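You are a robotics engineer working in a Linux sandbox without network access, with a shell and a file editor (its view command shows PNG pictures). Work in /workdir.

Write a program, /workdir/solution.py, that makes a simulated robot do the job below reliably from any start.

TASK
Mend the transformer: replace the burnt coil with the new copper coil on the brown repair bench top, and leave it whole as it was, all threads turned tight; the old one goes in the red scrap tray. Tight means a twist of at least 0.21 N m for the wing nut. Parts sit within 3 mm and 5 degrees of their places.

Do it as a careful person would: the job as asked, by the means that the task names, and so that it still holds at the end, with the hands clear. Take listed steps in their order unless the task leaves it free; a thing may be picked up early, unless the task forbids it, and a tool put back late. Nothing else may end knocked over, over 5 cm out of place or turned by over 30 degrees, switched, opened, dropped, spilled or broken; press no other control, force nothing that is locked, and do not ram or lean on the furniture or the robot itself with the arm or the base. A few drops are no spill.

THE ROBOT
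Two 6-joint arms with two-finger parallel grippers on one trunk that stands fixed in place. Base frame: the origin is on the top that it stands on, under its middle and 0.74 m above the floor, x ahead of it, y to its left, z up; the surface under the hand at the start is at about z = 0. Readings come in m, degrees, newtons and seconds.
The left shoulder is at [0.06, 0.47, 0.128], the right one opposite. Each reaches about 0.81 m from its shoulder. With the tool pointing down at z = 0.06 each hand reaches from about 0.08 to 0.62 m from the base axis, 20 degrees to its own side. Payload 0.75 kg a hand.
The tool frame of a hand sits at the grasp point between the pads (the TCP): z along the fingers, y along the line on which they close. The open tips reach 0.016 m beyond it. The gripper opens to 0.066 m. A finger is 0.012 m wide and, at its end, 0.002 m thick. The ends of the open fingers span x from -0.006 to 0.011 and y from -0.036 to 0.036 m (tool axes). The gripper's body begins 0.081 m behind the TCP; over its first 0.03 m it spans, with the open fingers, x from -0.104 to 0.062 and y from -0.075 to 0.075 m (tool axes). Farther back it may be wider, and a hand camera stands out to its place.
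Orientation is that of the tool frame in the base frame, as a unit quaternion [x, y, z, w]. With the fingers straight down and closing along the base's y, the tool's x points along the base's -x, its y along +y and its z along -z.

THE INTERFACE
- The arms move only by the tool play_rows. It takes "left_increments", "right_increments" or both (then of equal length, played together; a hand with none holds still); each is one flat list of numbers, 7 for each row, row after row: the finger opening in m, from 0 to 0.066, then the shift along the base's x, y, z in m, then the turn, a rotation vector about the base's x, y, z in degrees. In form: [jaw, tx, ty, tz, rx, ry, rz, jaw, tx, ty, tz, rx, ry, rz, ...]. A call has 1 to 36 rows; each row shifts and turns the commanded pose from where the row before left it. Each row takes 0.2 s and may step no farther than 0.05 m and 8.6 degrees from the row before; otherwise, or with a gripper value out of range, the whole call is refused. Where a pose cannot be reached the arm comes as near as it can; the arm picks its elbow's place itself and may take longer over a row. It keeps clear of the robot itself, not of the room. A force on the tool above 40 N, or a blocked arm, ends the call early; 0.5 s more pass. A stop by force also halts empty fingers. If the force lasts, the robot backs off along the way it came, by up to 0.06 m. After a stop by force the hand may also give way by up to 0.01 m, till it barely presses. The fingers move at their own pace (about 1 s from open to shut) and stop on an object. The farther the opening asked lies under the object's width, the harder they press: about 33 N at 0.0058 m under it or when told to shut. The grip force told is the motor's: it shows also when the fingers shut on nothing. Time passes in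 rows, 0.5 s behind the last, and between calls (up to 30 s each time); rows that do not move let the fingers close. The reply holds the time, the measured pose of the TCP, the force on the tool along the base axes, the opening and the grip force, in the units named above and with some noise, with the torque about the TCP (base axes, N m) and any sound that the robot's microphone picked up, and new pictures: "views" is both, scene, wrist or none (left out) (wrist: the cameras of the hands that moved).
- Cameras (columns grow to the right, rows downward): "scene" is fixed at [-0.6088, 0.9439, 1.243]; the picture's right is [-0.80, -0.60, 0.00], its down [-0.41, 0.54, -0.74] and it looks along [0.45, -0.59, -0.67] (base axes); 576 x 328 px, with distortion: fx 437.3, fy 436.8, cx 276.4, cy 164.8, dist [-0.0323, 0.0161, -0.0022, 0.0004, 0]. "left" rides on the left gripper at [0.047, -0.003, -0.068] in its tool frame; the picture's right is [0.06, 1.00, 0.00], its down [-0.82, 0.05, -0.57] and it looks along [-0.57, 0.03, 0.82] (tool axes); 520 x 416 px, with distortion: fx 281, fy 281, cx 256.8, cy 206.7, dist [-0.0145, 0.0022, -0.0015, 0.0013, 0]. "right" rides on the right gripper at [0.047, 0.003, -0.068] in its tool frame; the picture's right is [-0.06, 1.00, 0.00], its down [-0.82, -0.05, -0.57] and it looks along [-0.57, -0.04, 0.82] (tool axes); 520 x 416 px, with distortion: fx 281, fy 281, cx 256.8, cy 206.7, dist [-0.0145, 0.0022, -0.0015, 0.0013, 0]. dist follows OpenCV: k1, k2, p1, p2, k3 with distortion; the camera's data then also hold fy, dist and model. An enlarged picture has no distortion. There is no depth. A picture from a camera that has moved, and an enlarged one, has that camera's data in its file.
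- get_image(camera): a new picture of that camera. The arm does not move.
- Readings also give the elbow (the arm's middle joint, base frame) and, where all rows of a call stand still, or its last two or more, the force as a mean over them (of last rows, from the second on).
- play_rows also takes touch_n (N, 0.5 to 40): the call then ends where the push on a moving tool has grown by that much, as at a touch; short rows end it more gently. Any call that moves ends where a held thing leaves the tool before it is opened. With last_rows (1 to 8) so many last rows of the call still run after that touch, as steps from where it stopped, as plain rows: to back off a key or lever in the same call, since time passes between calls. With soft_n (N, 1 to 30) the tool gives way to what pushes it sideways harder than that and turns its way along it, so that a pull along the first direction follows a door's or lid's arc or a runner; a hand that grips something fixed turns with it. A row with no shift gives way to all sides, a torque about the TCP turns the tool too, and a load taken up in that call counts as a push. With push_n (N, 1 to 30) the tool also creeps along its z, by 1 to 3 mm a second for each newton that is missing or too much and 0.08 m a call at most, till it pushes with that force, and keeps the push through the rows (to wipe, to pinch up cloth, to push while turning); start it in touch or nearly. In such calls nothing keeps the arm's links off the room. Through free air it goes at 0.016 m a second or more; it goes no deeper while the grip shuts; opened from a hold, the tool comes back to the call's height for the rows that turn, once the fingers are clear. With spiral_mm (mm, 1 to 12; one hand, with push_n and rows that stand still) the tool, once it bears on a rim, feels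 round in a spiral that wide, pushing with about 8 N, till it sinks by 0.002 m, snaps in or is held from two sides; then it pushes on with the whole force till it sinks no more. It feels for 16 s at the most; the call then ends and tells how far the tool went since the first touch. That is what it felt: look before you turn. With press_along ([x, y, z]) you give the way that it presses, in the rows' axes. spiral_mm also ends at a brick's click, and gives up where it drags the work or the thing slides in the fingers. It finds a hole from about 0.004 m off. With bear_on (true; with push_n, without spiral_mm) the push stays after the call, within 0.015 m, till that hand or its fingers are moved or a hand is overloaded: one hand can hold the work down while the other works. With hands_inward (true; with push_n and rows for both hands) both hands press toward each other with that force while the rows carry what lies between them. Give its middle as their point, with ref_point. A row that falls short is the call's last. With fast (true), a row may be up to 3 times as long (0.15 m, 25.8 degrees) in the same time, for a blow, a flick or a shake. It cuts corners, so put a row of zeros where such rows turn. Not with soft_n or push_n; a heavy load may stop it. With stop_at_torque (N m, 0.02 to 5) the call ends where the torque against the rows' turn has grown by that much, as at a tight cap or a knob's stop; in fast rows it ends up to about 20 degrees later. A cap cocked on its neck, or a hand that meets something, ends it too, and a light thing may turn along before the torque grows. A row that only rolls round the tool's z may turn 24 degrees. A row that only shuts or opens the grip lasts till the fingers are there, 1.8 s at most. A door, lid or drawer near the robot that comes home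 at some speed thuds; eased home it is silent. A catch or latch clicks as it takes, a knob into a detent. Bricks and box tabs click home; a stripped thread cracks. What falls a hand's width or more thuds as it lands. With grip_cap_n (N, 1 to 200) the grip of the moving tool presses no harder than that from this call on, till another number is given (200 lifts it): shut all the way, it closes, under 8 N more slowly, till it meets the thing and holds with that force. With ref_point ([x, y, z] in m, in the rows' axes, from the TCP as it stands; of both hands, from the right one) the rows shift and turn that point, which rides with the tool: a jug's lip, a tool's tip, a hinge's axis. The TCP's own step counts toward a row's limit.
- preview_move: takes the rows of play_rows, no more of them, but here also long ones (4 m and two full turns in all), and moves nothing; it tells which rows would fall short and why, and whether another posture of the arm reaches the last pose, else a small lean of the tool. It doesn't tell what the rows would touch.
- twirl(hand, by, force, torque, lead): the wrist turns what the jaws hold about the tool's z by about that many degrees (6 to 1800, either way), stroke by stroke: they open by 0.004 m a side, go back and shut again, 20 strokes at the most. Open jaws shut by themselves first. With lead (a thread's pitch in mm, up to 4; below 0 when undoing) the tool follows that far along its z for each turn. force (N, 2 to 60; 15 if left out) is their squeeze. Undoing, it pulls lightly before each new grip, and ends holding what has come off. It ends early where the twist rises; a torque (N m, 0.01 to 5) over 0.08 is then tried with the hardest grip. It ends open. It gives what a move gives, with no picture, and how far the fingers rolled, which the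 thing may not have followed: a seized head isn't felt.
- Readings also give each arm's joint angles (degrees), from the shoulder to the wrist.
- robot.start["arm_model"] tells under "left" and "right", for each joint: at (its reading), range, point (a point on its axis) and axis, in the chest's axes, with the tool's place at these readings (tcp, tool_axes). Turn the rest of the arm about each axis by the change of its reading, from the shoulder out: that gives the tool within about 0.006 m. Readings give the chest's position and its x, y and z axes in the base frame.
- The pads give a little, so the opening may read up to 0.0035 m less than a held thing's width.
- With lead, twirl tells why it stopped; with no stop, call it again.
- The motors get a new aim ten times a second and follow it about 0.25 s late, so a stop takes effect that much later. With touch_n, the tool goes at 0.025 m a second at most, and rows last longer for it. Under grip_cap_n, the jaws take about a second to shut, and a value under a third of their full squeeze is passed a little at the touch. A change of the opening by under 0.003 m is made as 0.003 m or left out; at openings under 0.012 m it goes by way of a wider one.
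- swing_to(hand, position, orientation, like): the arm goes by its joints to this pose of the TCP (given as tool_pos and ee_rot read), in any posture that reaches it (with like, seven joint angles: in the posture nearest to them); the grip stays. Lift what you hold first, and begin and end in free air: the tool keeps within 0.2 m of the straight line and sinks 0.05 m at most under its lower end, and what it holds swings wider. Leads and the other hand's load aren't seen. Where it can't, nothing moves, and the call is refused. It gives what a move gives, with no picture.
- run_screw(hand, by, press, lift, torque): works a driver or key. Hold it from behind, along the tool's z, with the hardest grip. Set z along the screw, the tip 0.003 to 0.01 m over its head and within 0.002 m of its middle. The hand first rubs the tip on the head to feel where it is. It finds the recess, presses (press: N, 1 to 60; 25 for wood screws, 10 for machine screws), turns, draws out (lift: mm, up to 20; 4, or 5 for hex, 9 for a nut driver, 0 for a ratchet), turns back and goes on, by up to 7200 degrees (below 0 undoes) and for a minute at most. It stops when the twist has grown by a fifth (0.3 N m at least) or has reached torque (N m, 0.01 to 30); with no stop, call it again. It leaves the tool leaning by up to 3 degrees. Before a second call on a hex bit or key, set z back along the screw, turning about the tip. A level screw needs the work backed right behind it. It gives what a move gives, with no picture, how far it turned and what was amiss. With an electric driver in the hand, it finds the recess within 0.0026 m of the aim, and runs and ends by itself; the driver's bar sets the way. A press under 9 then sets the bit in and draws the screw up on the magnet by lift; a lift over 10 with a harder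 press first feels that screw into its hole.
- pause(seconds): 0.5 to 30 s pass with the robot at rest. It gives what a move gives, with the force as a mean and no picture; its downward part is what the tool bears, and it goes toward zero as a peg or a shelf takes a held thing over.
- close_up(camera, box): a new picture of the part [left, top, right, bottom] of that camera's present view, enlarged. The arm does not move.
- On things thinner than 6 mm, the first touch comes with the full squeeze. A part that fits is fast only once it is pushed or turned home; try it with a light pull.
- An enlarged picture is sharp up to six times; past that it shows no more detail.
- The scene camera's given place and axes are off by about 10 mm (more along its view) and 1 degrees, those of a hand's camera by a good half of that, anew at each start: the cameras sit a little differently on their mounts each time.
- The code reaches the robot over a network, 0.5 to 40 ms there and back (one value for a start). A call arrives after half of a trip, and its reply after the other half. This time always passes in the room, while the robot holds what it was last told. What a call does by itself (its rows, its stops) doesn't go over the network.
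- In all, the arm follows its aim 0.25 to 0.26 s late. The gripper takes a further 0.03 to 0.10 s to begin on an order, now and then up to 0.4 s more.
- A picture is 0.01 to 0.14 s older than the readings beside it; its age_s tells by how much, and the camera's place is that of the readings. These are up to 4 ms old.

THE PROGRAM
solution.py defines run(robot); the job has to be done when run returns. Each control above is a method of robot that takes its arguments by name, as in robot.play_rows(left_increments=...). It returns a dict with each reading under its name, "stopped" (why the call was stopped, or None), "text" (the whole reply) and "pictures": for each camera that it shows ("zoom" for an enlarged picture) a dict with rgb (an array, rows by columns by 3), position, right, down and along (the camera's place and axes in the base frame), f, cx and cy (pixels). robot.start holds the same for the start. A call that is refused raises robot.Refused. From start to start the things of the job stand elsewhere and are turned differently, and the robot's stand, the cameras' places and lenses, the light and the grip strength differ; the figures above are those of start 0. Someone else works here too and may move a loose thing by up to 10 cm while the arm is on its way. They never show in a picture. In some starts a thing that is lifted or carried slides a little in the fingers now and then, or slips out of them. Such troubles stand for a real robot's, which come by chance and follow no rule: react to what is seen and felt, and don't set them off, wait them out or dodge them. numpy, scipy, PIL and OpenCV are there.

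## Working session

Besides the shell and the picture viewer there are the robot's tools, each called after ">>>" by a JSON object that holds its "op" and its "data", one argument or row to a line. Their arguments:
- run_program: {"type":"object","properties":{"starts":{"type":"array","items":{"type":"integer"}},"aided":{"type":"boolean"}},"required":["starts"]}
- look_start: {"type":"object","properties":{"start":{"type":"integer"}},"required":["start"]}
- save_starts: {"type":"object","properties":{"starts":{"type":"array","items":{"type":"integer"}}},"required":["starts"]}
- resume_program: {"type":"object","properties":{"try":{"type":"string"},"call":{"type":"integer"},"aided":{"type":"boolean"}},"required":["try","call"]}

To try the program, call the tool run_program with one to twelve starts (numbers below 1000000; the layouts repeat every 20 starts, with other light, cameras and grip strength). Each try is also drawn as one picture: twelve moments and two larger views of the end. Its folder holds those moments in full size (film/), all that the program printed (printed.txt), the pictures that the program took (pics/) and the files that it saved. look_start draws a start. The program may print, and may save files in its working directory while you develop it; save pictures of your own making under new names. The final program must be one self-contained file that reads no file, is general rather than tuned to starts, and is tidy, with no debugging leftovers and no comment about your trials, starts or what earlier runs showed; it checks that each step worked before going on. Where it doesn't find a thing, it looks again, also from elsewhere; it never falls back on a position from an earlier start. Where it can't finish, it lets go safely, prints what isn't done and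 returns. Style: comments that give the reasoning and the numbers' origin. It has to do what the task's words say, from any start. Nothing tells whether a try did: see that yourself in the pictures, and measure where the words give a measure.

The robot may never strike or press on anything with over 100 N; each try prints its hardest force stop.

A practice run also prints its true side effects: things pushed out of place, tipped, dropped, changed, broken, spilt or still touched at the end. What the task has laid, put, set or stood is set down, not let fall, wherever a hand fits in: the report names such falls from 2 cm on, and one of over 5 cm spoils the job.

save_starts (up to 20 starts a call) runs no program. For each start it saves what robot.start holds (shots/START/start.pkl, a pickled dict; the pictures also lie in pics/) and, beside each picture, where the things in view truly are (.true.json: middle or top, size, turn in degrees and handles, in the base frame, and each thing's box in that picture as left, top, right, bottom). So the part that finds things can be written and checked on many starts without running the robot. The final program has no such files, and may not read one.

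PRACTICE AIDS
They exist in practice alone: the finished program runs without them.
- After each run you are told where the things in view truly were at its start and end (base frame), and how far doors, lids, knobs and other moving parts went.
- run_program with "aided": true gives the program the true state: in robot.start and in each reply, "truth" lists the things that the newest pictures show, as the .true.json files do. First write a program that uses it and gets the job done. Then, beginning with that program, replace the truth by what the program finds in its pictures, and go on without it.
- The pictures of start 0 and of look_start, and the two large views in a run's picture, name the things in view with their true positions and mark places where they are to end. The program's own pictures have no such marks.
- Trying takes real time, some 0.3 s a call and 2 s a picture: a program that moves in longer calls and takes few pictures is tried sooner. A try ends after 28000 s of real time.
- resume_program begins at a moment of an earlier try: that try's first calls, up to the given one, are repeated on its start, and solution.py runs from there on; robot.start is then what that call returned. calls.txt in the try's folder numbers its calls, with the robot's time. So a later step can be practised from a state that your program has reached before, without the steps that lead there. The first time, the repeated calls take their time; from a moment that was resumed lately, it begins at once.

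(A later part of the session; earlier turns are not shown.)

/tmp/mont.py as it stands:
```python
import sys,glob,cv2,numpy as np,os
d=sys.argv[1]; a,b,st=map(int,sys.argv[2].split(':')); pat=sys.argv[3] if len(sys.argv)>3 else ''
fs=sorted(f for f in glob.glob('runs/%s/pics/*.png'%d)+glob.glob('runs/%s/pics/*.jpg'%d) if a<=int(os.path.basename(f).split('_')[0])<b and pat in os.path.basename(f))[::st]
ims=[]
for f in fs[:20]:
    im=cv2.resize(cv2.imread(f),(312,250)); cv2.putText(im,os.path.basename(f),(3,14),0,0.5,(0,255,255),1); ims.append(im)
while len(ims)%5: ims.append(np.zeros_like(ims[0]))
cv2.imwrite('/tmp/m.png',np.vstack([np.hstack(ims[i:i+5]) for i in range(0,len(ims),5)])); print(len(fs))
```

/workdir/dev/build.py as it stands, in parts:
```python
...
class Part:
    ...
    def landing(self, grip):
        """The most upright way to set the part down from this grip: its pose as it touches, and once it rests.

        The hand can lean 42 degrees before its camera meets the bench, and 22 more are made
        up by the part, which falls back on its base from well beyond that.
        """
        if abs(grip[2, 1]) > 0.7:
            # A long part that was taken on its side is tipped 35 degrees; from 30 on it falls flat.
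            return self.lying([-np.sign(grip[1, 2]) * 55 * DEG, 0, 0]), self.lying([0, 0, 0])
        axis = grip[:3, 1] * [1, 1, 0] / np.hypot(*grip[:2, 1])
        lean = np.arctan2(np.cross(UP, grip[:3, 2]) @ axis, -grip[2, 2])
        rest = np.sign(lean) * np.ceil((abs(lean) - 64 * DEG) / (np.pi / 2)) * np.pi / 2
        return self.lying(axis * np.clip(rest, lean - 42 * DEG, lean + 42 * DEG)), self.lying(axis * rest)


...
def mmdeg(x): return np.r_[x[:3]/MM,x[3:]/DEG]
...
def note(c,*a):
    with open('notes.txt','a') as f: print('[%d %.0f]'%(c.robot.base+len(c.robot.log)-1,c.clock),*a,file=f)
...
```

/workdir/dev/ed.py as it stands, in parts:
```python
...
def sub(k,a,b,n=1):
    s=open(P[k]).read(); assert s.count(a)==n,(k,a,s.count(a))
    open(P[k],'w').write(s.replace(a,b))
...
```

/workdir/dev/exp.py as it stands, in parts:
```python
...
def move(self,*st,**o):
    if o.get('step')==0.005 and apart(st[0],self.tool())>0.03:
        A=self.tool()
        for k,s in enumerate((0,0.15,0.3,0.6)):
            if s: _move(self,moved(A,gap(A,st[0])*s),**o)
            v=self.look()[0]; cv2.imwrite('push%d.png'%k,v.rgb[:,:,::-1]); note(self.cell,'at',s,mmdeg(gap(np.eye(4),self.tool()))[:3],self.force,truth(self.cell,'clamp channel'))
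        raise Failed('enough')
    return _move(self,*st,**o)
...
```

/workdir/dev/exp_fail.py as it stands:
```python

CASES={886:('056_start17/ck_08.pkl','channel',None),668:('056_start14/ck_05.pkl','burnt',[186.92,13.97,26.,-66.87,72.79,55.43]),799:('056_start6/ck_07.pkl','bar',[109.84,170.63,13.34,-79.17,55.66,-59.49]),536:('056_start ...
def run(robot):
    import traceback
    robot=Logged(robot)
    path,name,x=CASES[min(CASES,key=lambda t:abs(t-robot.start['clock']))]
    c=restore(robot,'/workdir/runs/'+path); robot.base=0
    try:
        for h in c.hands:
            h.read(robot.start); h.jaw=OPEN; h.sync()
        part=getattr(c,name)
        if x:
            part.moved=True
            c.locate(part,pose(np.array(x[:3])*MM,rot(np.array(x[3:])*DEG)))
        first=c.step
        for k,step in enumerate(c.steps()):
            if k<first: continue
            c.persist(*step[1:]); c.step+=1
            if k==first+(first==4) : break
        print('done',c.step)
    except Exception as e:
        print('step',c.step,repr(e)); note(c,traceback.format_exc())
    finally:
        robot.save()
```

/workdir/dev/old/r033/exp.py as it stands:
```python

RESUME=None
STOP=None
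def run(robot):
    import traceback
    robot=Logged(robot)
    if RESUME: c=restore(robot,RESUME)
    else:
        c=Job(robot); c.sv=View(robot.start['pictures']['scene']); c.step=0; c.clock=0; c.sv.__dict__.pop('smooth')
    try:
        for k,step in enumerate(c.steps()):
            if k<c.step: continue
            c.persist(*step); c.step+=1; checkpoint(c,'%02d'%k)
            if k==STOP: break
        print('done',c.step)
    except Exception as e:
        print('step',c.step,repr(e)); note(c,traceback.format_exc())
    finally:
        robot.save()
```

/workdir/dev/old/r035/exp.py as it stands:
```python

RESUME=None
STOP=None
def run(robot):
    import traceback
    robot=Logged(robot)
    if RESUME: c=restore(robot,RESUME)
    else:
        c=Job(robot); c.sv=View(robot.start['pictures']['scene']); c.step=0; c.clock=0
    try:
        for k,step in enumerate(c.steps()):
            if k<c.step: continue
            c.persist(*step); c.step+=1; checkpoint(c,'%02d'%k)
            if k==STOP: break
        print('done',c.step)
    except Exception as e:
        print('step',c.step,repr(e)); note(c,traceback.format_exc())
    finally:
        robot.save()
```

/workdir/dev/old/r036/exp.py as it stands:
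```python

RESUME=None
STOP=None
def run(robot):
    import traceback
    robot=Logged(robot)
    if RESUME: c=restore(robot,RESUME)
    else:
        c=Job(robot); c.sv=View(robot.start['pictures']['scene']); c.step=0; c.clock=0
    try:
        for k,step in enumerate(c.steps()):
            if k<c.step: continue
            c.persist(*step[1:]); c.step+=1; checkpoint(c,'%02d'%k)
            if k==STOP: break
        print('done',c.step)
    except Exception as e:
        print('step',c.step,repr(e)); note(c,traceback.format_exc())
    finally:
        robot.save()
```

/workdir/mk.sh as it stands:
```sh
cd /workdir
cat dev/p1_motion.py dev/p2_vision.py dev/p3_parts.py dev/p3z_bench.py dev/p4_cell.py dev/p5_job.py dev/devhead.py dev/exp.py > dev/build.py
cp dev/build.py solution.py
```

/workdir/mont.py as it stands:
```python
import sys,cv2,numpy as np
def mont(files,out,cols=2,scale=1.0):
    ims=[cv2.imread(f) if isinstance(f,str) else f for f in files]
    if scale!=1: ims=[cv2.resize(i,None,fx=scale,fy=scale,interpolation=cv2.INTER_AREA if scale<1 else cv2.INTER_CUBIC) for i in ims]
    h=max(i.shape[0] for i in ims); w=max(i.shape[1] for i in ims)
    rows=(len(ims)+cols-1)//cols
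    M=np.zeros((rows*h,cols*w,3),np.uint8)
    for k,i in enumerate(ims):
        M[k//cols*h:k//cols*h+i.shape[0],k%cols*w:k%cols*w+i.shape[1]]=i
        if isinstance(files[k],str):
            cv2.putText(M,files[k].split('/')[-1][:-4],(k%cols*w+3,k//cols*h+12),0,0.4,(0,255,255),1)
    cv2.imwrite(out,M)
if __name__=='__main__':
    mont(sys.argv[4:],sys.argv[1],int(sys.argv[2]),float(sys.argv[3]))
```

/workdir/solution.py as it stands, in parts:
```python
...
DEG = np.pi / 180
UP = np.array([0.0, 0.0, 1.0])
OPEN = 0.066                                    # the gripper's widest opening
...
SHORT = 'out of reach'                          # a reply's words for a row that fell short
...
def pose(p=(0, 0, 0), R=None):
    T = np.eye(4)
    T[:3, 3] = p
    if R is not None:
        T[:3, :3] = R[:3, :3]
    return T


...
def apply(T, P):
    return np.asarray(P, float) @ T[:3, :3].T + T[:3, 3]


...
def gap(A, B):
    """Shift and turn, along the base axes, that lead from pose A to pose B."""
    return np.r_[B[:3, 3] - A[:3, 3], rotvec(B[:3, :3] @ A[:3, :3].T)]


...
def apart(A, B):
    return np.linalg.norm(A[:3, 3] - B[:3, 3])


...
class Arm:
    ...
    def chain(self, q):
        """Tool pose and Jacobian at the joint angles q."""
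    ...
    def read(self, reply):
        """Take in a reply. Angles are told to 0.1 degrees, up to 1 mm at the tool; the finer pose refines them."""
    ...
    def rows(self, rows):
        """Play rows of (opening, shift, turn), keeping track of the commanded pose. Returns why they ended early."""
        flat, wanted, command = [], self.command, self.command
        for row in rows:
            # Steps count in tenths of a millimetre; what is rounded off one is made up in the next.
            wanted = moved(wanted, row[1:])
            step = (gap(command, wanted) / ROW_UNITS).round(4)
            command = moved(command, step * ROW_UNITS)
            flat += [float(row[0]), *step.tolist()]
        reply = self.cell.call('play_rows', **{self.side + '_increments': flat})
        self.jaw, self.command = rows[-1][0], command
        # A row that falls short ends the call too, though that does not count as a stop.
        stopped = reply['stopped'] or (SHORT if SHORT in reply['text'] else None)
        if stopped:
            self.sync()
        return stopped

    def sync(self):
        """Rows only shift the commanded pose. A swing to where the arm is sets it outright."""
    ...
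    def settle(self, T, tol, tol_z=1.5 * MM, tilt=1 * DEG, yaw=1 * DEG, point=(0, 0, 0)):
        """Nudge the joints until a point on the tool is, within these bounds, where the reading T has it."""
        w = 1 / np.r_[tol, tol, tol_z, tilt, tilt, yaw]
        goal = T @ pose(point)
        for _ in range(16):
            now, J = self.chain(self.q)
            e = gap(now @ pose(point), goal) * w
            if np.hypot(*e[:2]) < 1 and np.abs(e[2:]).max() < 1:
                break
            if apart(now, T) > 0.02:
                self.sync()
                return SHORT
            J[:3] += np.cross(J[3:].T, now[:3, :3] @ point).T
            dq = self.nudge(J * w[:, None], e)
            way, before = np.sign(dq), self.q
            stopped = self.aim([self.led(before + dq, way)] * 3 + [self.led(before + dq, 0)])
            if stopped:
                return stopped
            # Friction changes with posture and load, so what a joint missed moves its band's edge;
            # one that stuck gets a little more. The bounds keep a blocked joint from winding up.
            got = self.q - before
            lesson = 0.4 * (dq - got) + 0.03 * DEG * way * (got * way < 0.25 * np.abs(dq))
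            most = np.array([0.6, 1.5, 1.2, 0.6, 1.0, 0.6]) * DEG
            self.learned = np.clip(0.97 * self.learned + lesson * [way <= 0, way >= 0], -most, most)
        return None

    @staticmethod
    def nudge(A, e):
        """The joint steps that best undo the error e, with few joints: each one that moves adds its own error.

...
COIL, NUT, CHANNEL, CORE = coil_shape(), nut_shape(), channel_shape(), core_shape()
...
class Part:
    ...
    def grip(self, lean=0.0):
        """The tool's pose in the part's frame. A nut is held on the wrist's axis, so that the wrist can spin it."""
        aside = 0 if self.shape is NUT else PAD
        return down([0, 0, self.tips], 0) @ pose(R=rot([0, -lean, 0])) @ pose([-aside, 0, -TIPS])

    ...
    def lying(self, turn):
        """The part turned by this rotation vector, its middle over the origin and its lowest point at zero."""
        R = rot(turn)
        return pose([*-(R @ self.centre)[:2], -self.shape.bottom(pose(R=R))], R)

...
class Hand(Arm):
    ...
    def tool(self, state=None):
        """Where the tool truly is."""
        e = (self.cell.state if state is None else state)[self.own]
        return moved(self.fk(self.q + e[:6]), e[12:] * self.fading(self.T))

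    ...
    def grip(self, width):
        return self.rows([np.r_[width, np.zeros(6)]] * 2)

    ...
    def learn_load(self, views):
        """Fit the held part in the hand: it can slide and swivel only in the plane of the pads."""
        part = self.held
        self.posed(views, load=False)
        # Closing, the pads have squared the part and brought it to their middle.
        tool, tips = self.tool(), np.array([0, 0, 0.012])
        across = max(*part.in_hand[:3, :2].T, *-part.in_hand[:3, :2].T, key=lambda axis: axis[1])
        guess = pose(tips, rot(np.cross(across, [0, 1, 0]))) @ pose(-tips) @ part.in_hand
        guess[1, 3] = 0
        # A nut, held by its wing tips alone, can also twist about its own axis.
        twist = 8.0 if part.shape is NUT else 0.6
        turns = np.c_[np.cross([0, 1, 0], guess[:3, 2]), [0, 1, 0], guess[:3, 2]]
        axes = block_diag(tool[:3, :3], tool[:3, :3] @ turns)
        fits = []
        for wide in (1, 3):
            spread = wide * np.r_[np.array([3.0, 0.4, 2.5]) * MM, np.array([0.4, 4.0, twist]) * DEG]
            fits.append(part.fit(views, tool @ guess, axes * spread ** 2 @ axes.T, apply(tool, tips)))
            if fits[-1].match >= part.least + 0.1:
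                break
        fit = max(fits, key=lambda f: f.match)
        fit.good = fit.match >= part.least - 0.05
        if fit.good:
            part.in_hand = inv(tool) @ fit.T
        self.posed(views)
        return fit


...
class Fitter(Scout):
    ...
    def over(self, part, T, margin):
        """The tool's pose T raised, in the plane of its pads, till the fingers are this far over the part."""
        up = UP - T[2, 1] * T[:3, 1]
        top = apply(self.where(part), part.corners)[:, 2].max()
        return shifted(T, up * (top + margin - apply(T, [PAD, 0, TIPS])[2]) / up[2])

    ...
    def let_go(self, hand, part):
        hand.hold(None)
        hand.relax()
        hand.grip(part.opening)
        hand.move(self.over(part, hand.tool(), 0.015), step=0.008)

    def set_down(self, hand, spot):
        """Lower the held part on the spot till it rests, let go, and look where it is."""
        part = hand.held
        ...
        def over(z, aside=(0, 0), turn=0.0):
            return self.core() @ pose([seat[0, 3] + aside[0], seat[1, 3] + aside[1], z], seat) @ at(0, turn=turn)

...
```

```bash
cd /workdir; cut -c1-220 runs/063_start8/notes.txt | grep -v "dip from\|spot \| fly " | head -50; cat dev/lg.py; cat dev/t8.py
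```

```text
[11 555]    perched 0.75 n1068 [72.28 -0.35 98.92 69.97  1.58  4.27]
[11 555] LOCATED clamp channel False [ 157.86 -111.93   97.84   54.53  -53.06  -74.3 ] was [ 145.03 -109.75  136.35    1.5     0.49  -90.96]
[12 555] plan clamp channel #0 26.6 right True twist 18 tilt 20 lean 90
[16 562]    see clamp channel 0.84 n636 (1) [-0.27  0.26  0.59 -0.52  0.11  0.21]
[19 565]    see clamp channel 0.81 n672 (1) [-0.39 -0.48 -0.44  0.58  0.26 -0.32]
[21 569] gripped clamp channel None 0.0105 25.6 [-0.1  -0.88 -0.59  0.08 -0.01 -0.21]
[22 571] lifted [-0.23 -0.54 30.62  0.1   0.22  0.08] F [ 3.1  5.8 -1.3]
[24 571]    load 0.23 n318 [ -4.61   3.48 -11.72  15.24   1.68  -6.85] in hand [ -0.86 -23.89 -14.08  89.99   0.01  -0.25]
[24 571] MISHAP Crooked lay_aside ['']
[25 571] parking clamp channel #0 [ 305.65 -297.93    0.     -0.     -0.   -144.8 ]
[30 578]    load 0.06 n181 [ 13.32   9.16  -2.51 -19.68  28.17   0.71] in hand [ -0.86 -23.89 -14.08  89.99   0.01  -0.25]
[30 578]    free? 0 17 65
[34 581]    load 0.07 n182 [ 12.7   10.59  -2.4  -19.    25.51  20.48] in hand [ -0.86 -23.89 -14.08  89.99   0.01  -0.25]
[43 592]    see clamp channel 0.77 n814 (1) [ 6.59 -6.13 -1.   -1.1  -3.9  -2.07]
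[44 592] plan laminated bar #0 2.5 right False twist 12 tilt 0 lean 0
[48 600]    core 0.75 n727 [-0.95  0.19  0.9  -0.27 -0.24 -0.13]
[48 600]    see laminated bar 0.90 n438 (1) [ 4.09  0.7  -0.69 -0.13  0.1   4.21] off seat [-0.77  4.08 -0.69 -0.1  -0.13  4.21]
[51 602]    core 0.74 n658 [-0.28 -0.23 -0.16  0.29 -0.1  -0.13]
[51 602]    see laminated bar 0.90 n470 (1) [ 0.14  0.48  0.31 -0.28 -0.22  0.11] off seat [-1.25  4.21 -0.38  0.12 -0.41  4.32]
[53 606] gripped laminated bar None 0.0278 27.6 [-0.77 -1.05 -0.51 -0.11  0.03 -0.04]
[54 608] lifted [ 0.26  1.27 26.86  0.38 -0.01  0.06] F [ 1.1  4.2 -6.4]
[56 608]    load 0.88 n492 [-0.07 -0.45 -0.59  0.77  0.14 -0.19] in hand [-0.38 -0.08  0.07 -0.09  0.88  0.19]
[57 608] parking laminated bar #0 [  72.46 -230.33    0.      0.      0.    -68.19]
[60 612] ENDED stopped in row 5 (right hand): the held thing left the tool; the commanded pose is now the measured one
[61 612] GRIP 0.0195 0.0
[61 612] MISHAP Missing lay_aside ['laminated bar']
[70 626]    perched 0.80 n844 [ 7.38 15.43 83.24  9.23 -1.44 23.  ]
[70 626] LOCATED laminated bar False [175.07 -47.06  82.01   5.69  -7.98 -67.71] was [165.51 -48.55 149.21   2.53   1.98 -79.74]
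[71 626] plan laminated bar #0 3.3 right False twist 37 tilt 9 lean 0
[75 634]    see laminated bar 0.88 n443 (1) [ 0.06  0.21  0.49 -0.41  1.23 -0.05]
[78 636]    see laminated bar 0.90 n455 (1) [ 0.12 -0.03 -0.06 -0.1  -0.06 -0.02]
[81 641] gripped laminated bar None 0.0277 28.7 [ 0.14 -0.47 -0.39  0.27  0.16  0.12]
[82 643] ENDED stopped in row 8 (right hand): the held thing left the tool; the commanded pose is now the measured one
[83 644] GRIP 0.019 0.1
[83 644] MISHAP Missing lay_aside ['laminated bar']
[92 660]    perched 0.84 n759 [ 5.12 16.57 83.38  8.75 -1.62 21.56]
[92 660] LOCATED laminated bar False [176.25 -44.82  82.14   5.22  -7.78 -69.17] was [179.32 -42.58 120.08   6.61  -6.97 -67.86]
[93 660] plan laminated bar #0 3.0 right False twist 36 tilt 9 lean 0
[97 667]    see laminated bar 0.86 n438 (1) [ 0.02 -0.25 -0.02  0.34  0.92  0.04]
[100 670]    see laminated bar 0.89 n463 (1) [-0.01  0.44  0.55 -0.45 -0.19 -0.13]
[102 673] gripped laminated bar None 0.0277 29.1 [-0.26 -0.08 -0.82  0.12  0.01 -0.21]
[103 675] lifted [ 0.84  1.41 32.17  0.37 -0.17 -0.  ] F [ -1.4  -6.9 -10.3]
[105 675]    load 0.90 n492 [-0.    0.1  -0.31  0.16  0.14  0.11] in hand [-0.    0.   -0.47 -0.07  0.13 -0.08]
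[106 675] parking laminated bar #0 [  72.46 -230.33    0.      0.      0.    -67.92]
[111 680]    load 0.87 n493 [-0.52  1.24 -0.36 -0.38  0.13  0.  ] in hand [-1.41  0.03 -0.1  -0.26 -0.18 -0.  ]
[111 680]    free? 0 12 44
[115 683]    load 0.87 n490 [ 0.49 -1.21  0.3   0.31  0.12  0.08] in hand [-0.04 -0.01 -0.43  0.    0.15 -0.08]
[125 697]    see laminated bar 0.84 n458 (1) [-0.13  0.08 -0.69  2.91  0.03 -0.19]
import pickle,sys,re,numpy as np
np.set_printoptions(precision=1,suppress=True,linewidth=200)
d=sys.argv[1]; L=pickle.load(open('/workdir/runs/%s/log.pkl'%d,'rb'))
ks=[]
for a in sys.argv[2:]:
    ks+=list(range(*map(int,a.split(':')))) if ':' in a else [int(a)]
for k in ks:
    n,kw,r=L[k]
    if n=='preview_move': print(k,n,len(list(kw.values())[0])//7,r['text'][:230]); continue
    if n not in('play_rows','swing_to'): continue
    s=kw.get('hand') or [x for x in kw if 'incr' in x][0].split('_')[0]
    m=re.search(r'hand out of reach.*?\((.*)\)',r.get('text',''))
    print(k,n[:5],s[0],len(kw.get(s+'_increments',[]))//7,'%.0f'%r['clock'],np.array(r[s+'_tool_pos'])*1000,np.array(r[s+'_joint angles'])[[0,1,3,4,5,6]],np.array(r[s+'_wrist_force']).round(),(r['stopped'] or '')[:70],m.group(1)[:90] if m else '')
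import sys,runpy; sys.path.insert(0,"/workdir")
g=runpy.run_path('/workdir/dev/build.py'); globals().update({k:v for k,v in g.items() if not k.startswith('__')})
from mont import mont
def load(f):
    u=g['_U'](open(f,'rb')); vs,items,h=u.load(); out=[]
    for jpg,f_,c,T,sol,brown in vs:
        v=View(dict(rgb=cv2.imdecode(jpg,1),f=f_,cx=c[0],cy=c[1],position=T[:3,3],right=T[:3,0],down=T[:3,1],along=T[:3,2])); v.cover.solids=sol; v.brown=brown; out.append(v)
    its=[]
    for s,T in items:
        if isinstance(s,tuple):
            legs,parts=s; s=Shape().add(CORE)
            for x in (-55,0,55)*legs: s.add(LEG,at(x))
            for sh,F in parts: s.add(sh,F)
        its.append((s,T))
    return out,its,h
if __name__=='__main__':
    ims=[]; k=float(os.environ.get('K',1))
    for f in sys.argv[1:]:
        vs,its,h=load(f)
        for v in vs:
            im=draw(v,[] if os.environ.get('RAW') else its,k*520/v.size[0]); cv2.putText(im,f.split('/')[-1][:-4],(3,12),0,0.4,(0,255,255),1); ims.append(im)
    mont(ims,'/tmp/m.png',int(os.environ.get('C',2)))
```

```bash
cd /workdir; python3 dev/lg.py 064_start6 96:124; ls runs/064_start6/*.pkl | tr '\n' ' '; grep -n "^\[1[01][0-9] " runs/064_start6/notes.txt | cut -c1-200
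```

```text
96 play_ l 4 941 [-47.2 160.8  27.2] [128.   10.7 125.4 -40.   55.7  47.7] [ 0.  0. 11.]  
97 play_ l 4 942 [-47.1 160.7  27.2] [128.   10.7 125.4 -40.   55.7  47.6] [ 1.  3. 12.]  
98 play_ l 4 944 [-47.1 160.8  27.1] [128.   10.7 125.4 -40.1  55.7  47.6] [ 4.  6. 10.]  
99 play_ l 4 945 [-47.1 160.7  27.1] [127.9  10.7 125.3 -39.9  55.7  47.4] [4. 5. 8.]  
100 play_ l 4 947 [-47.1 160.7  27.1] [128.   10.7 125.4 -40.   55.7  47.5] [-1.  1. 12.]  
101 play_ l 4 948 [-47.1 160.7  27. ] [128.   10.7 125.4 -40.1  55.6  47.6] [4. 5. 8.]  
102 play_ l 4 949 [-47.1 160.6  27.1] [127.9  10.7 125.3 -39.9  55.6  47.3] [5. 4. 8.]  
103 play_ l 6 951 [-47.4 160.7  26.7] [128.4  11.1 125.2 -40.6  56.3  47.8] [-1.  6. 10.]  
104 play_ l 1 952 [-47.4 160.7  26.8] [128.4  11.1 125.2 -40.6  56.3  47.8] [-2. -2. 10.]  
105 play_ l 2 953 [-48.1 162.7  23.9] [128.4  11.3 125.3 -39.8  56.   47.8] [-3. -2.  6.]  
106 play_ l 9 955 [-70.9 172.6  54.6] [132.1   8.  121.8 -35.1  62.7  44.9] [-3. -2.  3.]  
109 preview_move 6 every row is in reach
110 preview_move 3 every row is in reach
111 play_ l 16 961 [-49.2 162.1  55. ] [108.1   4.8 119.1   2.7  58.    1.9] [-1. -3. -5.]  
114 play_ l 5 963 [-48.2 162.5  29.5] [108.2   7.4 121.7   2.6  52.4   2.1] [ 1. -0. -7.]  
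115 play_ l 4 965 [-49.8 157.1  40.2] [108.1   5.6 121.5   2.6  51.9   1.8] [-0. -3.  4.]  
116 play_ l 4 966 [-49.3 157.2  42.8] [108.1   5.6 120.8   2.4  53.2   1.6] [-0. -1.  5.]  
119 play_ l 5 968 [-47.1 162.9  17.4] [108.1   8.7 122.7   2.5  49.8   1.8] [1. 2. 1.] stopped in row 4 (left hand): the force on the tool passed its limit a 
120 swing l 0 968 [-47.2 163.   17.3] [108.    8.7 122.8   2.7  49.8   1.8] [ 0. -2. 10.]  
121 play_ l 1 969 [-47.2 163.   17.3] [108.    8.7 122.8   2.7  49.7   1.8] [ 0. -1. 11.]  
122 play_ l 2 970 [-47.2 163.   17.3] [108.    8.7 122.8   2.7  49.7   1.8] [-0. -2. 11.]  
123 play_ l 7 972 [-48.  164.6  45.6] [108.    5.  121.    3.   55.3   2. ] [-0. -2.  5.]  
runs/064_start6/log.pkl runs/064_start6/v0011_search.pkl runs/064_start6/v0016_see.pkl runs/064_start6/v0019_see.pkl runs/064_start6/v0026_load.pkl runs/064_start6/v0032_load.pkl runs/064_start6/v0036_load.pkl runs/064_start6/v0046_see.pkl runs/064_start6/v0051_see.pkl runs/064_start6/v0060_search.pkl runs/064_start6/v0065_see.pkl runs/064_start6/v0069_see.pkl runs/064_start6/v0075_load.pkl runs/064_start6/v0081_load.pkl runs/064_start6/v0085_load.pkl runs/064_start6/v0108_see.pkl runs/064_start6/v0113_see.pkl runs/064_start6/v0118_see.pkl runs/064_start6/v0132_search.pkl runs/064_start6/v0137_see.pkl runs/064_start6/v0142_see.pkl runs/064_start6/v0151_load.pkl runs/064_start6/v0155_load.pkl runs/064_start6/v0159_load.pkl runs/064_start6/v0177_load.pkl runs/064_start6/v0182_load.pkl runs/064_start6/v0185_load.pkl runs/064_start6/v0193_see.pkl 51:[103 951]    dip from 29.6 went 0.4 [-0.7  6.4 10.3]
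52:[108 955]    see laminated bar 0.83 n609 (1) [ -3.87  -5.76 -15.74   0.78   1.41   1.3 ]
53:[109 955] plan laminated bar #0 1.9 left False twist 0 tilt 0 lean 0
54:[110 955]  fly left #0 top 0.165 cost 0.1
55:[113 961]    see laminated bar 0.85 n475 (1) [-0.36  0.67 -1.13 -0.37  0.18 -0.05]
56:[118 966]    see laminated bar 0.85 n479 (1) [ 0.04  0.07  0.01  0.02  0.04 -0.04]
57:[119 968] ENDED stopped in row 4 (left hand): the force on the tool passed its limit at 40 N (the readings are from after the stop); the commanded pose is now the measured one
```

```bash
cd /workdir; cat dev/ed.py; cat > /tmp/e1.py <<'EOF'
from ed import *
sub('p1','''        goal = T @ pose(point)
        for _ in range(16):
            now, J = self.chain(self.q)
            e = gap(now @ pose(point), goal) * w
            if np.hypot(*e[:2]) < 1 and np.abs(e[2:]).max() < 1:
                break
            if apart(now, T) > 0.02:
                note(self.cell, 'ASTRAY', mmdeg(gap(now, T)))  #dev
                self.sync()
                return SHORT
''','''        goal, learned, stopped = T @ pose(point), self.learned, None
        for _ in range(16):
            now, J = self.chain(self.q)
            e = gap(now @ pose(point), goal) * w
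            if np.hypot(*e[:2]) < 1 and np.abs(e[2:]).max() < 1:
                return None
            if apart(now, T) > 0.02:
                note(self.cell, 'ASTRAY', mmdeg(gap(now, T)))  #dev
                self.sync()
                stopped = SHORT
                break
''')
sub('p1','''            if stopped:
                return stopped
            # Friction changes''','''            if stopped:
                break
            # Friction changes''')
sub('p1','''-most, most)
        return None
''','''-most, most)
        # A tool that does not get there is held up by something; taking that for friction would make it overshoot later.
        note(self.cell, 'UNSETTLED', stopped, e, (self.learned - learned).ravel() / DEG)  #dev
        self.learned = learned
        return stopped
''')
sub('p4','''        across = max(*part.in_hand[:3, :2].T, *-part.in_hand[:3, :2].T, key=lambda axis: axis[1])
''','''        across = max(*part.in_hand[:3, :3].T, *-part.in_hand[:3, :3].T, key=lambda axis: axis[1])
''')
sub('p4','''        guess[1, 3] = 0
''','''        guess[1, 3] -= apply(guess, part.centre)[1]
''')
sub('p4','''        twist = 8.0 if part.shape is NUT else 0.6
        turns = np.c_[np.cross([0, 1, 0], guess[:3, 2]), [0, 1, 0], guess[:3, 2]]
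''','''        twist, axis = (8.0, guess[:3, 2]) if part.shape is NUT else (0.6, UP)
        turns = np.c_[np.cross([0, 1, 0], axis), [0, 1, 0], axis]
''')
sub('p3','''is tipped 35 degrees; from 30 on it falls flat.
            return self.lying([-np.sign(grip[1, 2]) * 55 * DEG, 0, 0])''','''is tipped 40 degrees; from 30 on it falls flat.
            return self.lying([-np.sign(grip[1, 2]) * 50 * DEG, 0, 0])''')
sub('p5','''        hand.move(self.over(part, hand.tool(), 0.015), step=0.008)

    def fetch''','''        hand.move(self.over(part, hand.tool(), 0.015), step=0.008)
        hand.jaw = OPEN

    def fetch''')
EOF
cd dev; PYTHONPATH=. python3 /tmp/e1.py; cd ..; cp dev/exp_fail.py dev/exp.py; sh mk.sh; python3 -c "import ast;ast.parse(open('solution.py').read())"; awk 'length>120 && !/#dev/' dev/p[1-5]*.py
```

```text
P={k:'/workdir/dev/'+v for k,v in dict(p1='p1_motion.py',p2='p2_vision.py',p3='p3_parts.py',pz='p3z_bench.py',p4='p4_cell.py',p5='p5_job.py').items()}
def sub(k,a,b,n=1):
    s=open(P[k]).read(); assert s.count(a)==n,(k,a,s.count(a))
    open(P[k],'w').write(s.replace(a,b))
def between(k,a,b,new):
    s=open(P[k]).read(); i=s.index(a); j=s.index(b,i) if b else len(s)
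    open(P[k],'w').write(s[:i]+new+s[j:])
        # A tool that does not get there is held up by something; taking that for friction would make it overshoot later.
```

```bash
cd /workdir; cat > /tmp/e1.py <<'EOF'
from ed import *
sub('p1','''        # A tool that does not get there is held up by something; taking that for friction would make it overshoot later.
''','''        # A tool that does not get there is held up by something; taken for friction, that would make it overshoot.
''')
EOF
cd dev; PYTHONPATH=. python3 /tmp/e1.py; cd ..; sh mk.sh; awk 'length>120 && !/#dev/' dev/p[1-5]*.py
```

```text
(no output)
```

>>> {"op": "resume_program", "data": {
  "try": "056_start6",
  "call": 556,
  "aided": true
}}

```text
start 6: the program ran to its end; ended at 932 s after 94 calls; force stops 0; side effects: none; picture: runs/066_start6/film.png
truly, at the start (base frame, m): copper coil middle [0.155, 0.065, 0.056], turned -90.0 degrees; copper coil middle [0.107, -0.167, 0.03], turned 116.0 degrees; copper coil middle [0.155, -0.045, 0.056], turned -90.0 degrees; clamp channel middle [0.155, 0.01, 0.093], turned -90.0 degrees; wing nut middle [0.155, 0.096, 0.107], turned -90.0 degrees; wing nut middle [0.155, -0.076, 0.107], turned -90.0 degrees; burnt coil middle [0.155, 0.01, 0.056], turned -90.0 degrees; red scrap tray top [0.185, 0.285, 0.004], turned -90.0 degrees; red scrap tray middle [0.185, 0.285, 0.015], turned -90.0 degrees; transformer core middle [0.155, 0.01, 0.057], turned -90.0 degrees; leaflet middle [0.366, -0.168, 0.133], turned -102.0 degrees
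truly, at the end (base frame, m): copper coil middle [0.155, 0.065, 0.056], turned -89.0 degrees; copper coil middle [0.155, 0.01, 0.056], turned 90.0 degrees; copper coil middle [0.155, -0.045, 0.056], turned -90.0 degrees; laminated bar middle [0.154, 0.011, 0.088], turned -90.0 degrees; clamp channel middle [0.077, 0.111, 0.006], turned -89.0 degrees; wing nut middle [0.014, 0.176, 0.009], turned -153.0 degrees; wing nut middle [-0.029, -0.171, 0.009], turned -7.0 degrees; burnt coil middle [0.183, 0.288, 0.034], turned -55.0 degrees; red scrap tray top [0.185, 0.285, 0.004], turned -90.0 degrees; transformer core middle [0.155, 0.01, 0.057], turned -90.0 degrees; leaflet middle [0.366, -0.168, 0.133], turned -102.0 degrees; red scrap tray middle [0.185, 0.285, 0.015], turned -90.0 degrees; yellow wound tooth middle [-0.115, -0.25, 0.034], turned -84.0 degrees
done 9
```

>>> {"op": "resume_program", "data": {
  "try": "056_start14",
  "call": 422,
  "aided": true
}}

```text
start 14: the program ran to its end; ended at 854 s after 99 calls; force stops 0; side effects: none; picture: runs/067_start14/film.png
truly, at the start (base frame, m): copper coil middle [0.255, 0.015, 0.056], turned -90.0 degrees; copper coil middle [0.195, -0.374, 0.03], turned -38.0 degrees; copper coil middle [0.255, -0.095, 0.056], turned -90.0 degrees; clamp channel middle [0.255, -0.04, 0.093], turned -90.0 degrees; wing nut middle [0.255, 0.046, 0.107], turned -90.0 degrees; wing nut middle [0.255, -0.126, 0.107], turned -90.0 degrees; burnt coil middle [0.255, -0.04, 0.056], turned -90.0 degrees; red scrap tray top [0.285, 0.235, 0.004], turned -90.0 degrees; leaflet middle [0.454, -0.175, 0.133], turned -90.0 degrees; transformer core middle [0.255, -0.04, 0.057], turned -90.0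 degrees; red scrap tray middle [0.285, 0.235, 0.015], turned -90.0 degrees; yellow wound tooth middle [-0.015, -0.3, 0.034], turned -84.0 degrees
truly, at the end (base frame, m): copper coil middle [0.255, 0.015, 0.056], turned -90.0 degrees; copper coil middle [0.195, -0.374, 0.03], turned -38.0 degrees; copper coil middle [0.255, -0.095, 0.056], turned -90.0 degrees; laminated bar middle [0.189, -0.137, 0.01], turned -96.0 degrees; clamp channel middle [0.21, -0.254, 0.006], turned -150.0 degrees; wing nut middle [0.142, 0.124, 0.009], turned -166.0 degrees; wing nut middle [0.106, -0.121, 0.009], turned -7.0 degrees; burnt coil middle [0.286, 0.237, 0.034], turned -46.0 degrees; red scrap tray top [0.285, 0.235, 0.004], turned -90.0 degrees; red scrap tray middle [0.285, 0.235, 0.015], turned -90.0 degrees; yellow wound tooth middle [-0.015, -0.3, 0.034], turned -84.0 degrees; transformer core middle [0.255, -0.04, 0.057], turned -90.0 degrees; leaflet middle [0.454, -0.175, 0.133], turned -90.0 degrees
done 7
```

```bash
cd /workdir; cut -c1-200 runs/066_start6/notes.txt | grep -v "dip from\|spot \| fly \|core 0" | head -24; echo; cut -c1-200 runs/067_start14/notes.txt | grep -v "dip from\|spot \| fly \|core 0" | head -34
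```

```text
[11 817] LOCATED laminated bar False [108.21 171.25  17.17 -78.15  56.11 -57.78] was [109.84 170.63  13.34 -79.17  55.66 -59.49]
[12 817] plan laminated bar #0 25.0 left True twist 6 tilt 2 lean 90
[16 839]    see laminated bar 0.84 n453 (1) [ 0.63 -0.17 -1.38 -1.53 -0.77 -0.  ]
[19 842]    see laminated bar 0.84 n480 (1) [-0.52 -0.27  0.6   0.24  1.69 -0.18]
[23 848] gripped laminated bar None 0.0158 25.1 [-0.37 -0.02  0.23 -0.21 -0.02  0.06]
[24 850] lifted [ 0.32 -3.44 32.37 -0.69  0.07  0.18] F [ 1.6 -2.8 -5.9]
[26 850]    load 0.85 n523 [ 0.67 -2.73 -1.26  0.65 -0.11  0.08] in hand [ -2.94 -22.62 -12.82  89.7   -0.55  -0.68]
[26 850] MISHAP Crooked install ['']
[27 850] parking laminated bar #0 [ -44.38  167.43    0.     -0.     -0.   -108.89]
[32 856]    load 0.91 n524 [ 0.28  0.95  0.85  0.28 -0.4   0.09] in hand [ -2.02 -21.78 -12.9   89.71  -0.86  -1.  ]
[32 856]    free? 0 24 44
[36 860]    load 0.85 n524 [ 0.09  0.13 -0.11 -0.3  -0.22 -0.  ] in hand [ -1.83 -21.89 -12.89  89.69  -0.7   -0.91]
[45 872]    see laminated bar 0.84 n721 (1) [-7.07  2.33 -3.16 -3.38  7.57 -1.9 ]
[46 872] plan laminated bar #0 1.9 left False twist -4 tilt 1 lean 0
[50 878]    see laminated bar 0.84 n454 (1) [-0.51 -1.42 -1.39 -0.01 -0.58  0.78]
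[53 880]    see laminated bar 0.86 n480 (1) [-0.18 -0.28  0.25  0.26 -0.1  -0.02]
[57 886] gripped laminated bar None 0.0278 26.6 [-0.13 -0.21  0.4  -0.23  0.2  -0.21]
[58 888] lifted [-1.11 -1.67 32.12 -0.28  0.2   0.05] F [-1.1 -3.2 -5.6]
[60 888]    load 0.86 n509 [ 0.05  0.34  0.59  0.02 -0.05  0.09] in hand [ 0.57  0.07 -0.2  -0.04 -0.31 -0.09]
[64 896]    load 0.81 n492 [ 0.17 -0.31 -2.45 -0.05  0.29  0.24] in hand [ 0.2   0.01  2.25  0.24 -0.48 -0.25]
[68 902]    load 0.90 n504 [ 0.41  0.42  0.09 -0.4  -0.07  0.25] in hand [ 0.83  0.08  2.15 -0.34 -0.26 -0.25]
[75 912]    load 0.92 n502 [-0.06 -0.68 -0.1   0.27 -0.27  0.26] in hand [ 0.1   0.12  2.25 -0.27 -0.53 -0.26]
[75 912] align [ 0.3   1.7   0.06 -0.65 -0.01 -0.15]
[84 922]    load 0.92 n505 [-0.06 -0.08  0.02  0.06 -0.27  0.25] in hand [ 0.01  0.12  2.22 -0.27 -0.6  -0.25]

[11 687] LOCATED burnt coil False [186.63  15.91  26.54 -64.61  70.29  57.01] was [186.92  13.97  26.   -66.87  72.79  55.43]
[11 687] NO PLAN [151.71 184.07 202.33 221.59 227.81 238.09 256.04 305.97]
[12 687] plan burnt coil #0 14.9 left [0.01 0.05 0.  ] twist 66 tilt 15 lean 90
[16 724]    see burnt coil 0.77 n1255 (1) [ 0.39 -0.84  0.06  1.6  -0.28  0.3 ]
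[23 737] pushed [ 8.35 48.5   1.42 -0.32 -0.03  0.03] [0.2 0.6 0.3]
[25 742] MISHAP Missing scrap ['burnt coil']
[34 759] LOCATED burnt coil False [189.97  51.85  26.76 -62.93  73.29  52.59] was [195.38  63.57  28.02 -63.68  68.93  57.86]
[35 759] plan burnt coil #0 23.7 left True twist -34 tilt 33 lean 60
[39 788]    see burnt coil 0.89 n713 (1) [-1.24 -0.97 -1.42  2.31 -1.04  0.18]
[42 791]    see burnt coil 0.86 n1290 (1) [ 0.34 -0.04  0.26 -0.12 -0.08 -0.  ]
[44 794] gripped burnt coil None 0.0515 28.5 [-0.94 -1.15  0.36 -0.17  0.09 -0.39]
[45 797] lifted [ 0.59 -2.24 34.97 -1.   -0.29  0.01] F [-1.5  1.2 -3.4]
[47 797]    load 0.78 n1692 [-0.08 -0.49  0.2  -0.17 -0.03  0.22] in hand [  9.63  -0.03 -23.67  -0.26  59.89  -0.06]
[47 797] MISHAP Crooked scrap ['']
[48 797] parking burnt coil #0 [103.7  193.45   0.     0.     0.    99.  ]
[53 802]    load 0.71 n1696 [ 0.02 -0.04  0.03 -0.06 -0.15  0.14] in hand [  9.59   0.02 -23.66  -0.2   59.97  -0.06]
[53 802]    free? 0 16 30
[57 806]    load 0.80 n1697 [ 0.04 -0.02  0.06  0.03 -0.24 -0.04] in hand [  9.55   0.01 -23.71  -0.26  59.97  -0.01]
[66 818]    see burnt coil 0.82 n1310 (1) [ 0.89 -6.74  1.6  -6.66 -1.05 -0.  ]
[67 818] plan burnt coil #0 0.0 left False twist -0 tilt 0 lean 0
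[71 823]    see burnt coil 0.84 n1185 (1) [ 0.42  0.74 -1.27  0.44 -0.12 -0.02]
[74 825]    see burnt coil 0.81 n1408 (1) [-0.1  -0.42 -0.1  -0.08 -0.03  0.03]
[77 830] gripped burnt coil None 0.0515 29.7 [-0.12 -0.19  0.26  0.24  0.08 -0.1 ]
[78 832] lifted [ 0.67 -1.7  32.52 -0.49 -0.13 -0.  ] F [ 1.4 -1.4 -2.6]
[80 832]    load 0.75 n1558 [ 0.05 -0.16  0.38 -0.1   0.02  0.05] in hand [ 0.02 -0.03 -0.12  0.04  0.35 -0.05]
[83 837]    see scrap tray 0.93 n184 (1) [-0.87  6.07 -0.23  0.51  0.07  0.58]
[87 840]    load 0.74 n1560 [ 0.01  0.01  0.   -0.06 -0.05  0.09] in hand [ 0.03 -0.02 -0.12  0.01  0.43 -0.09]
[96 851]    see burnt coil 0.82 n1366 (1) [ 0.26 -0.26 -0.22 -0.69 -0.67  0.02]
[99 854]    see scrap tray 0.87 n395 (1) [-0.07 -0.24  0.07  0.23 -0.11  0.01]
```

```bash
cd /workdir; cp dev/exp_slip.py dev/exp.py; sh mk.sh; mkdir -p dev/old/r068; cp dev/p*.py dev/old/r068/
```

```text
(no output)
```

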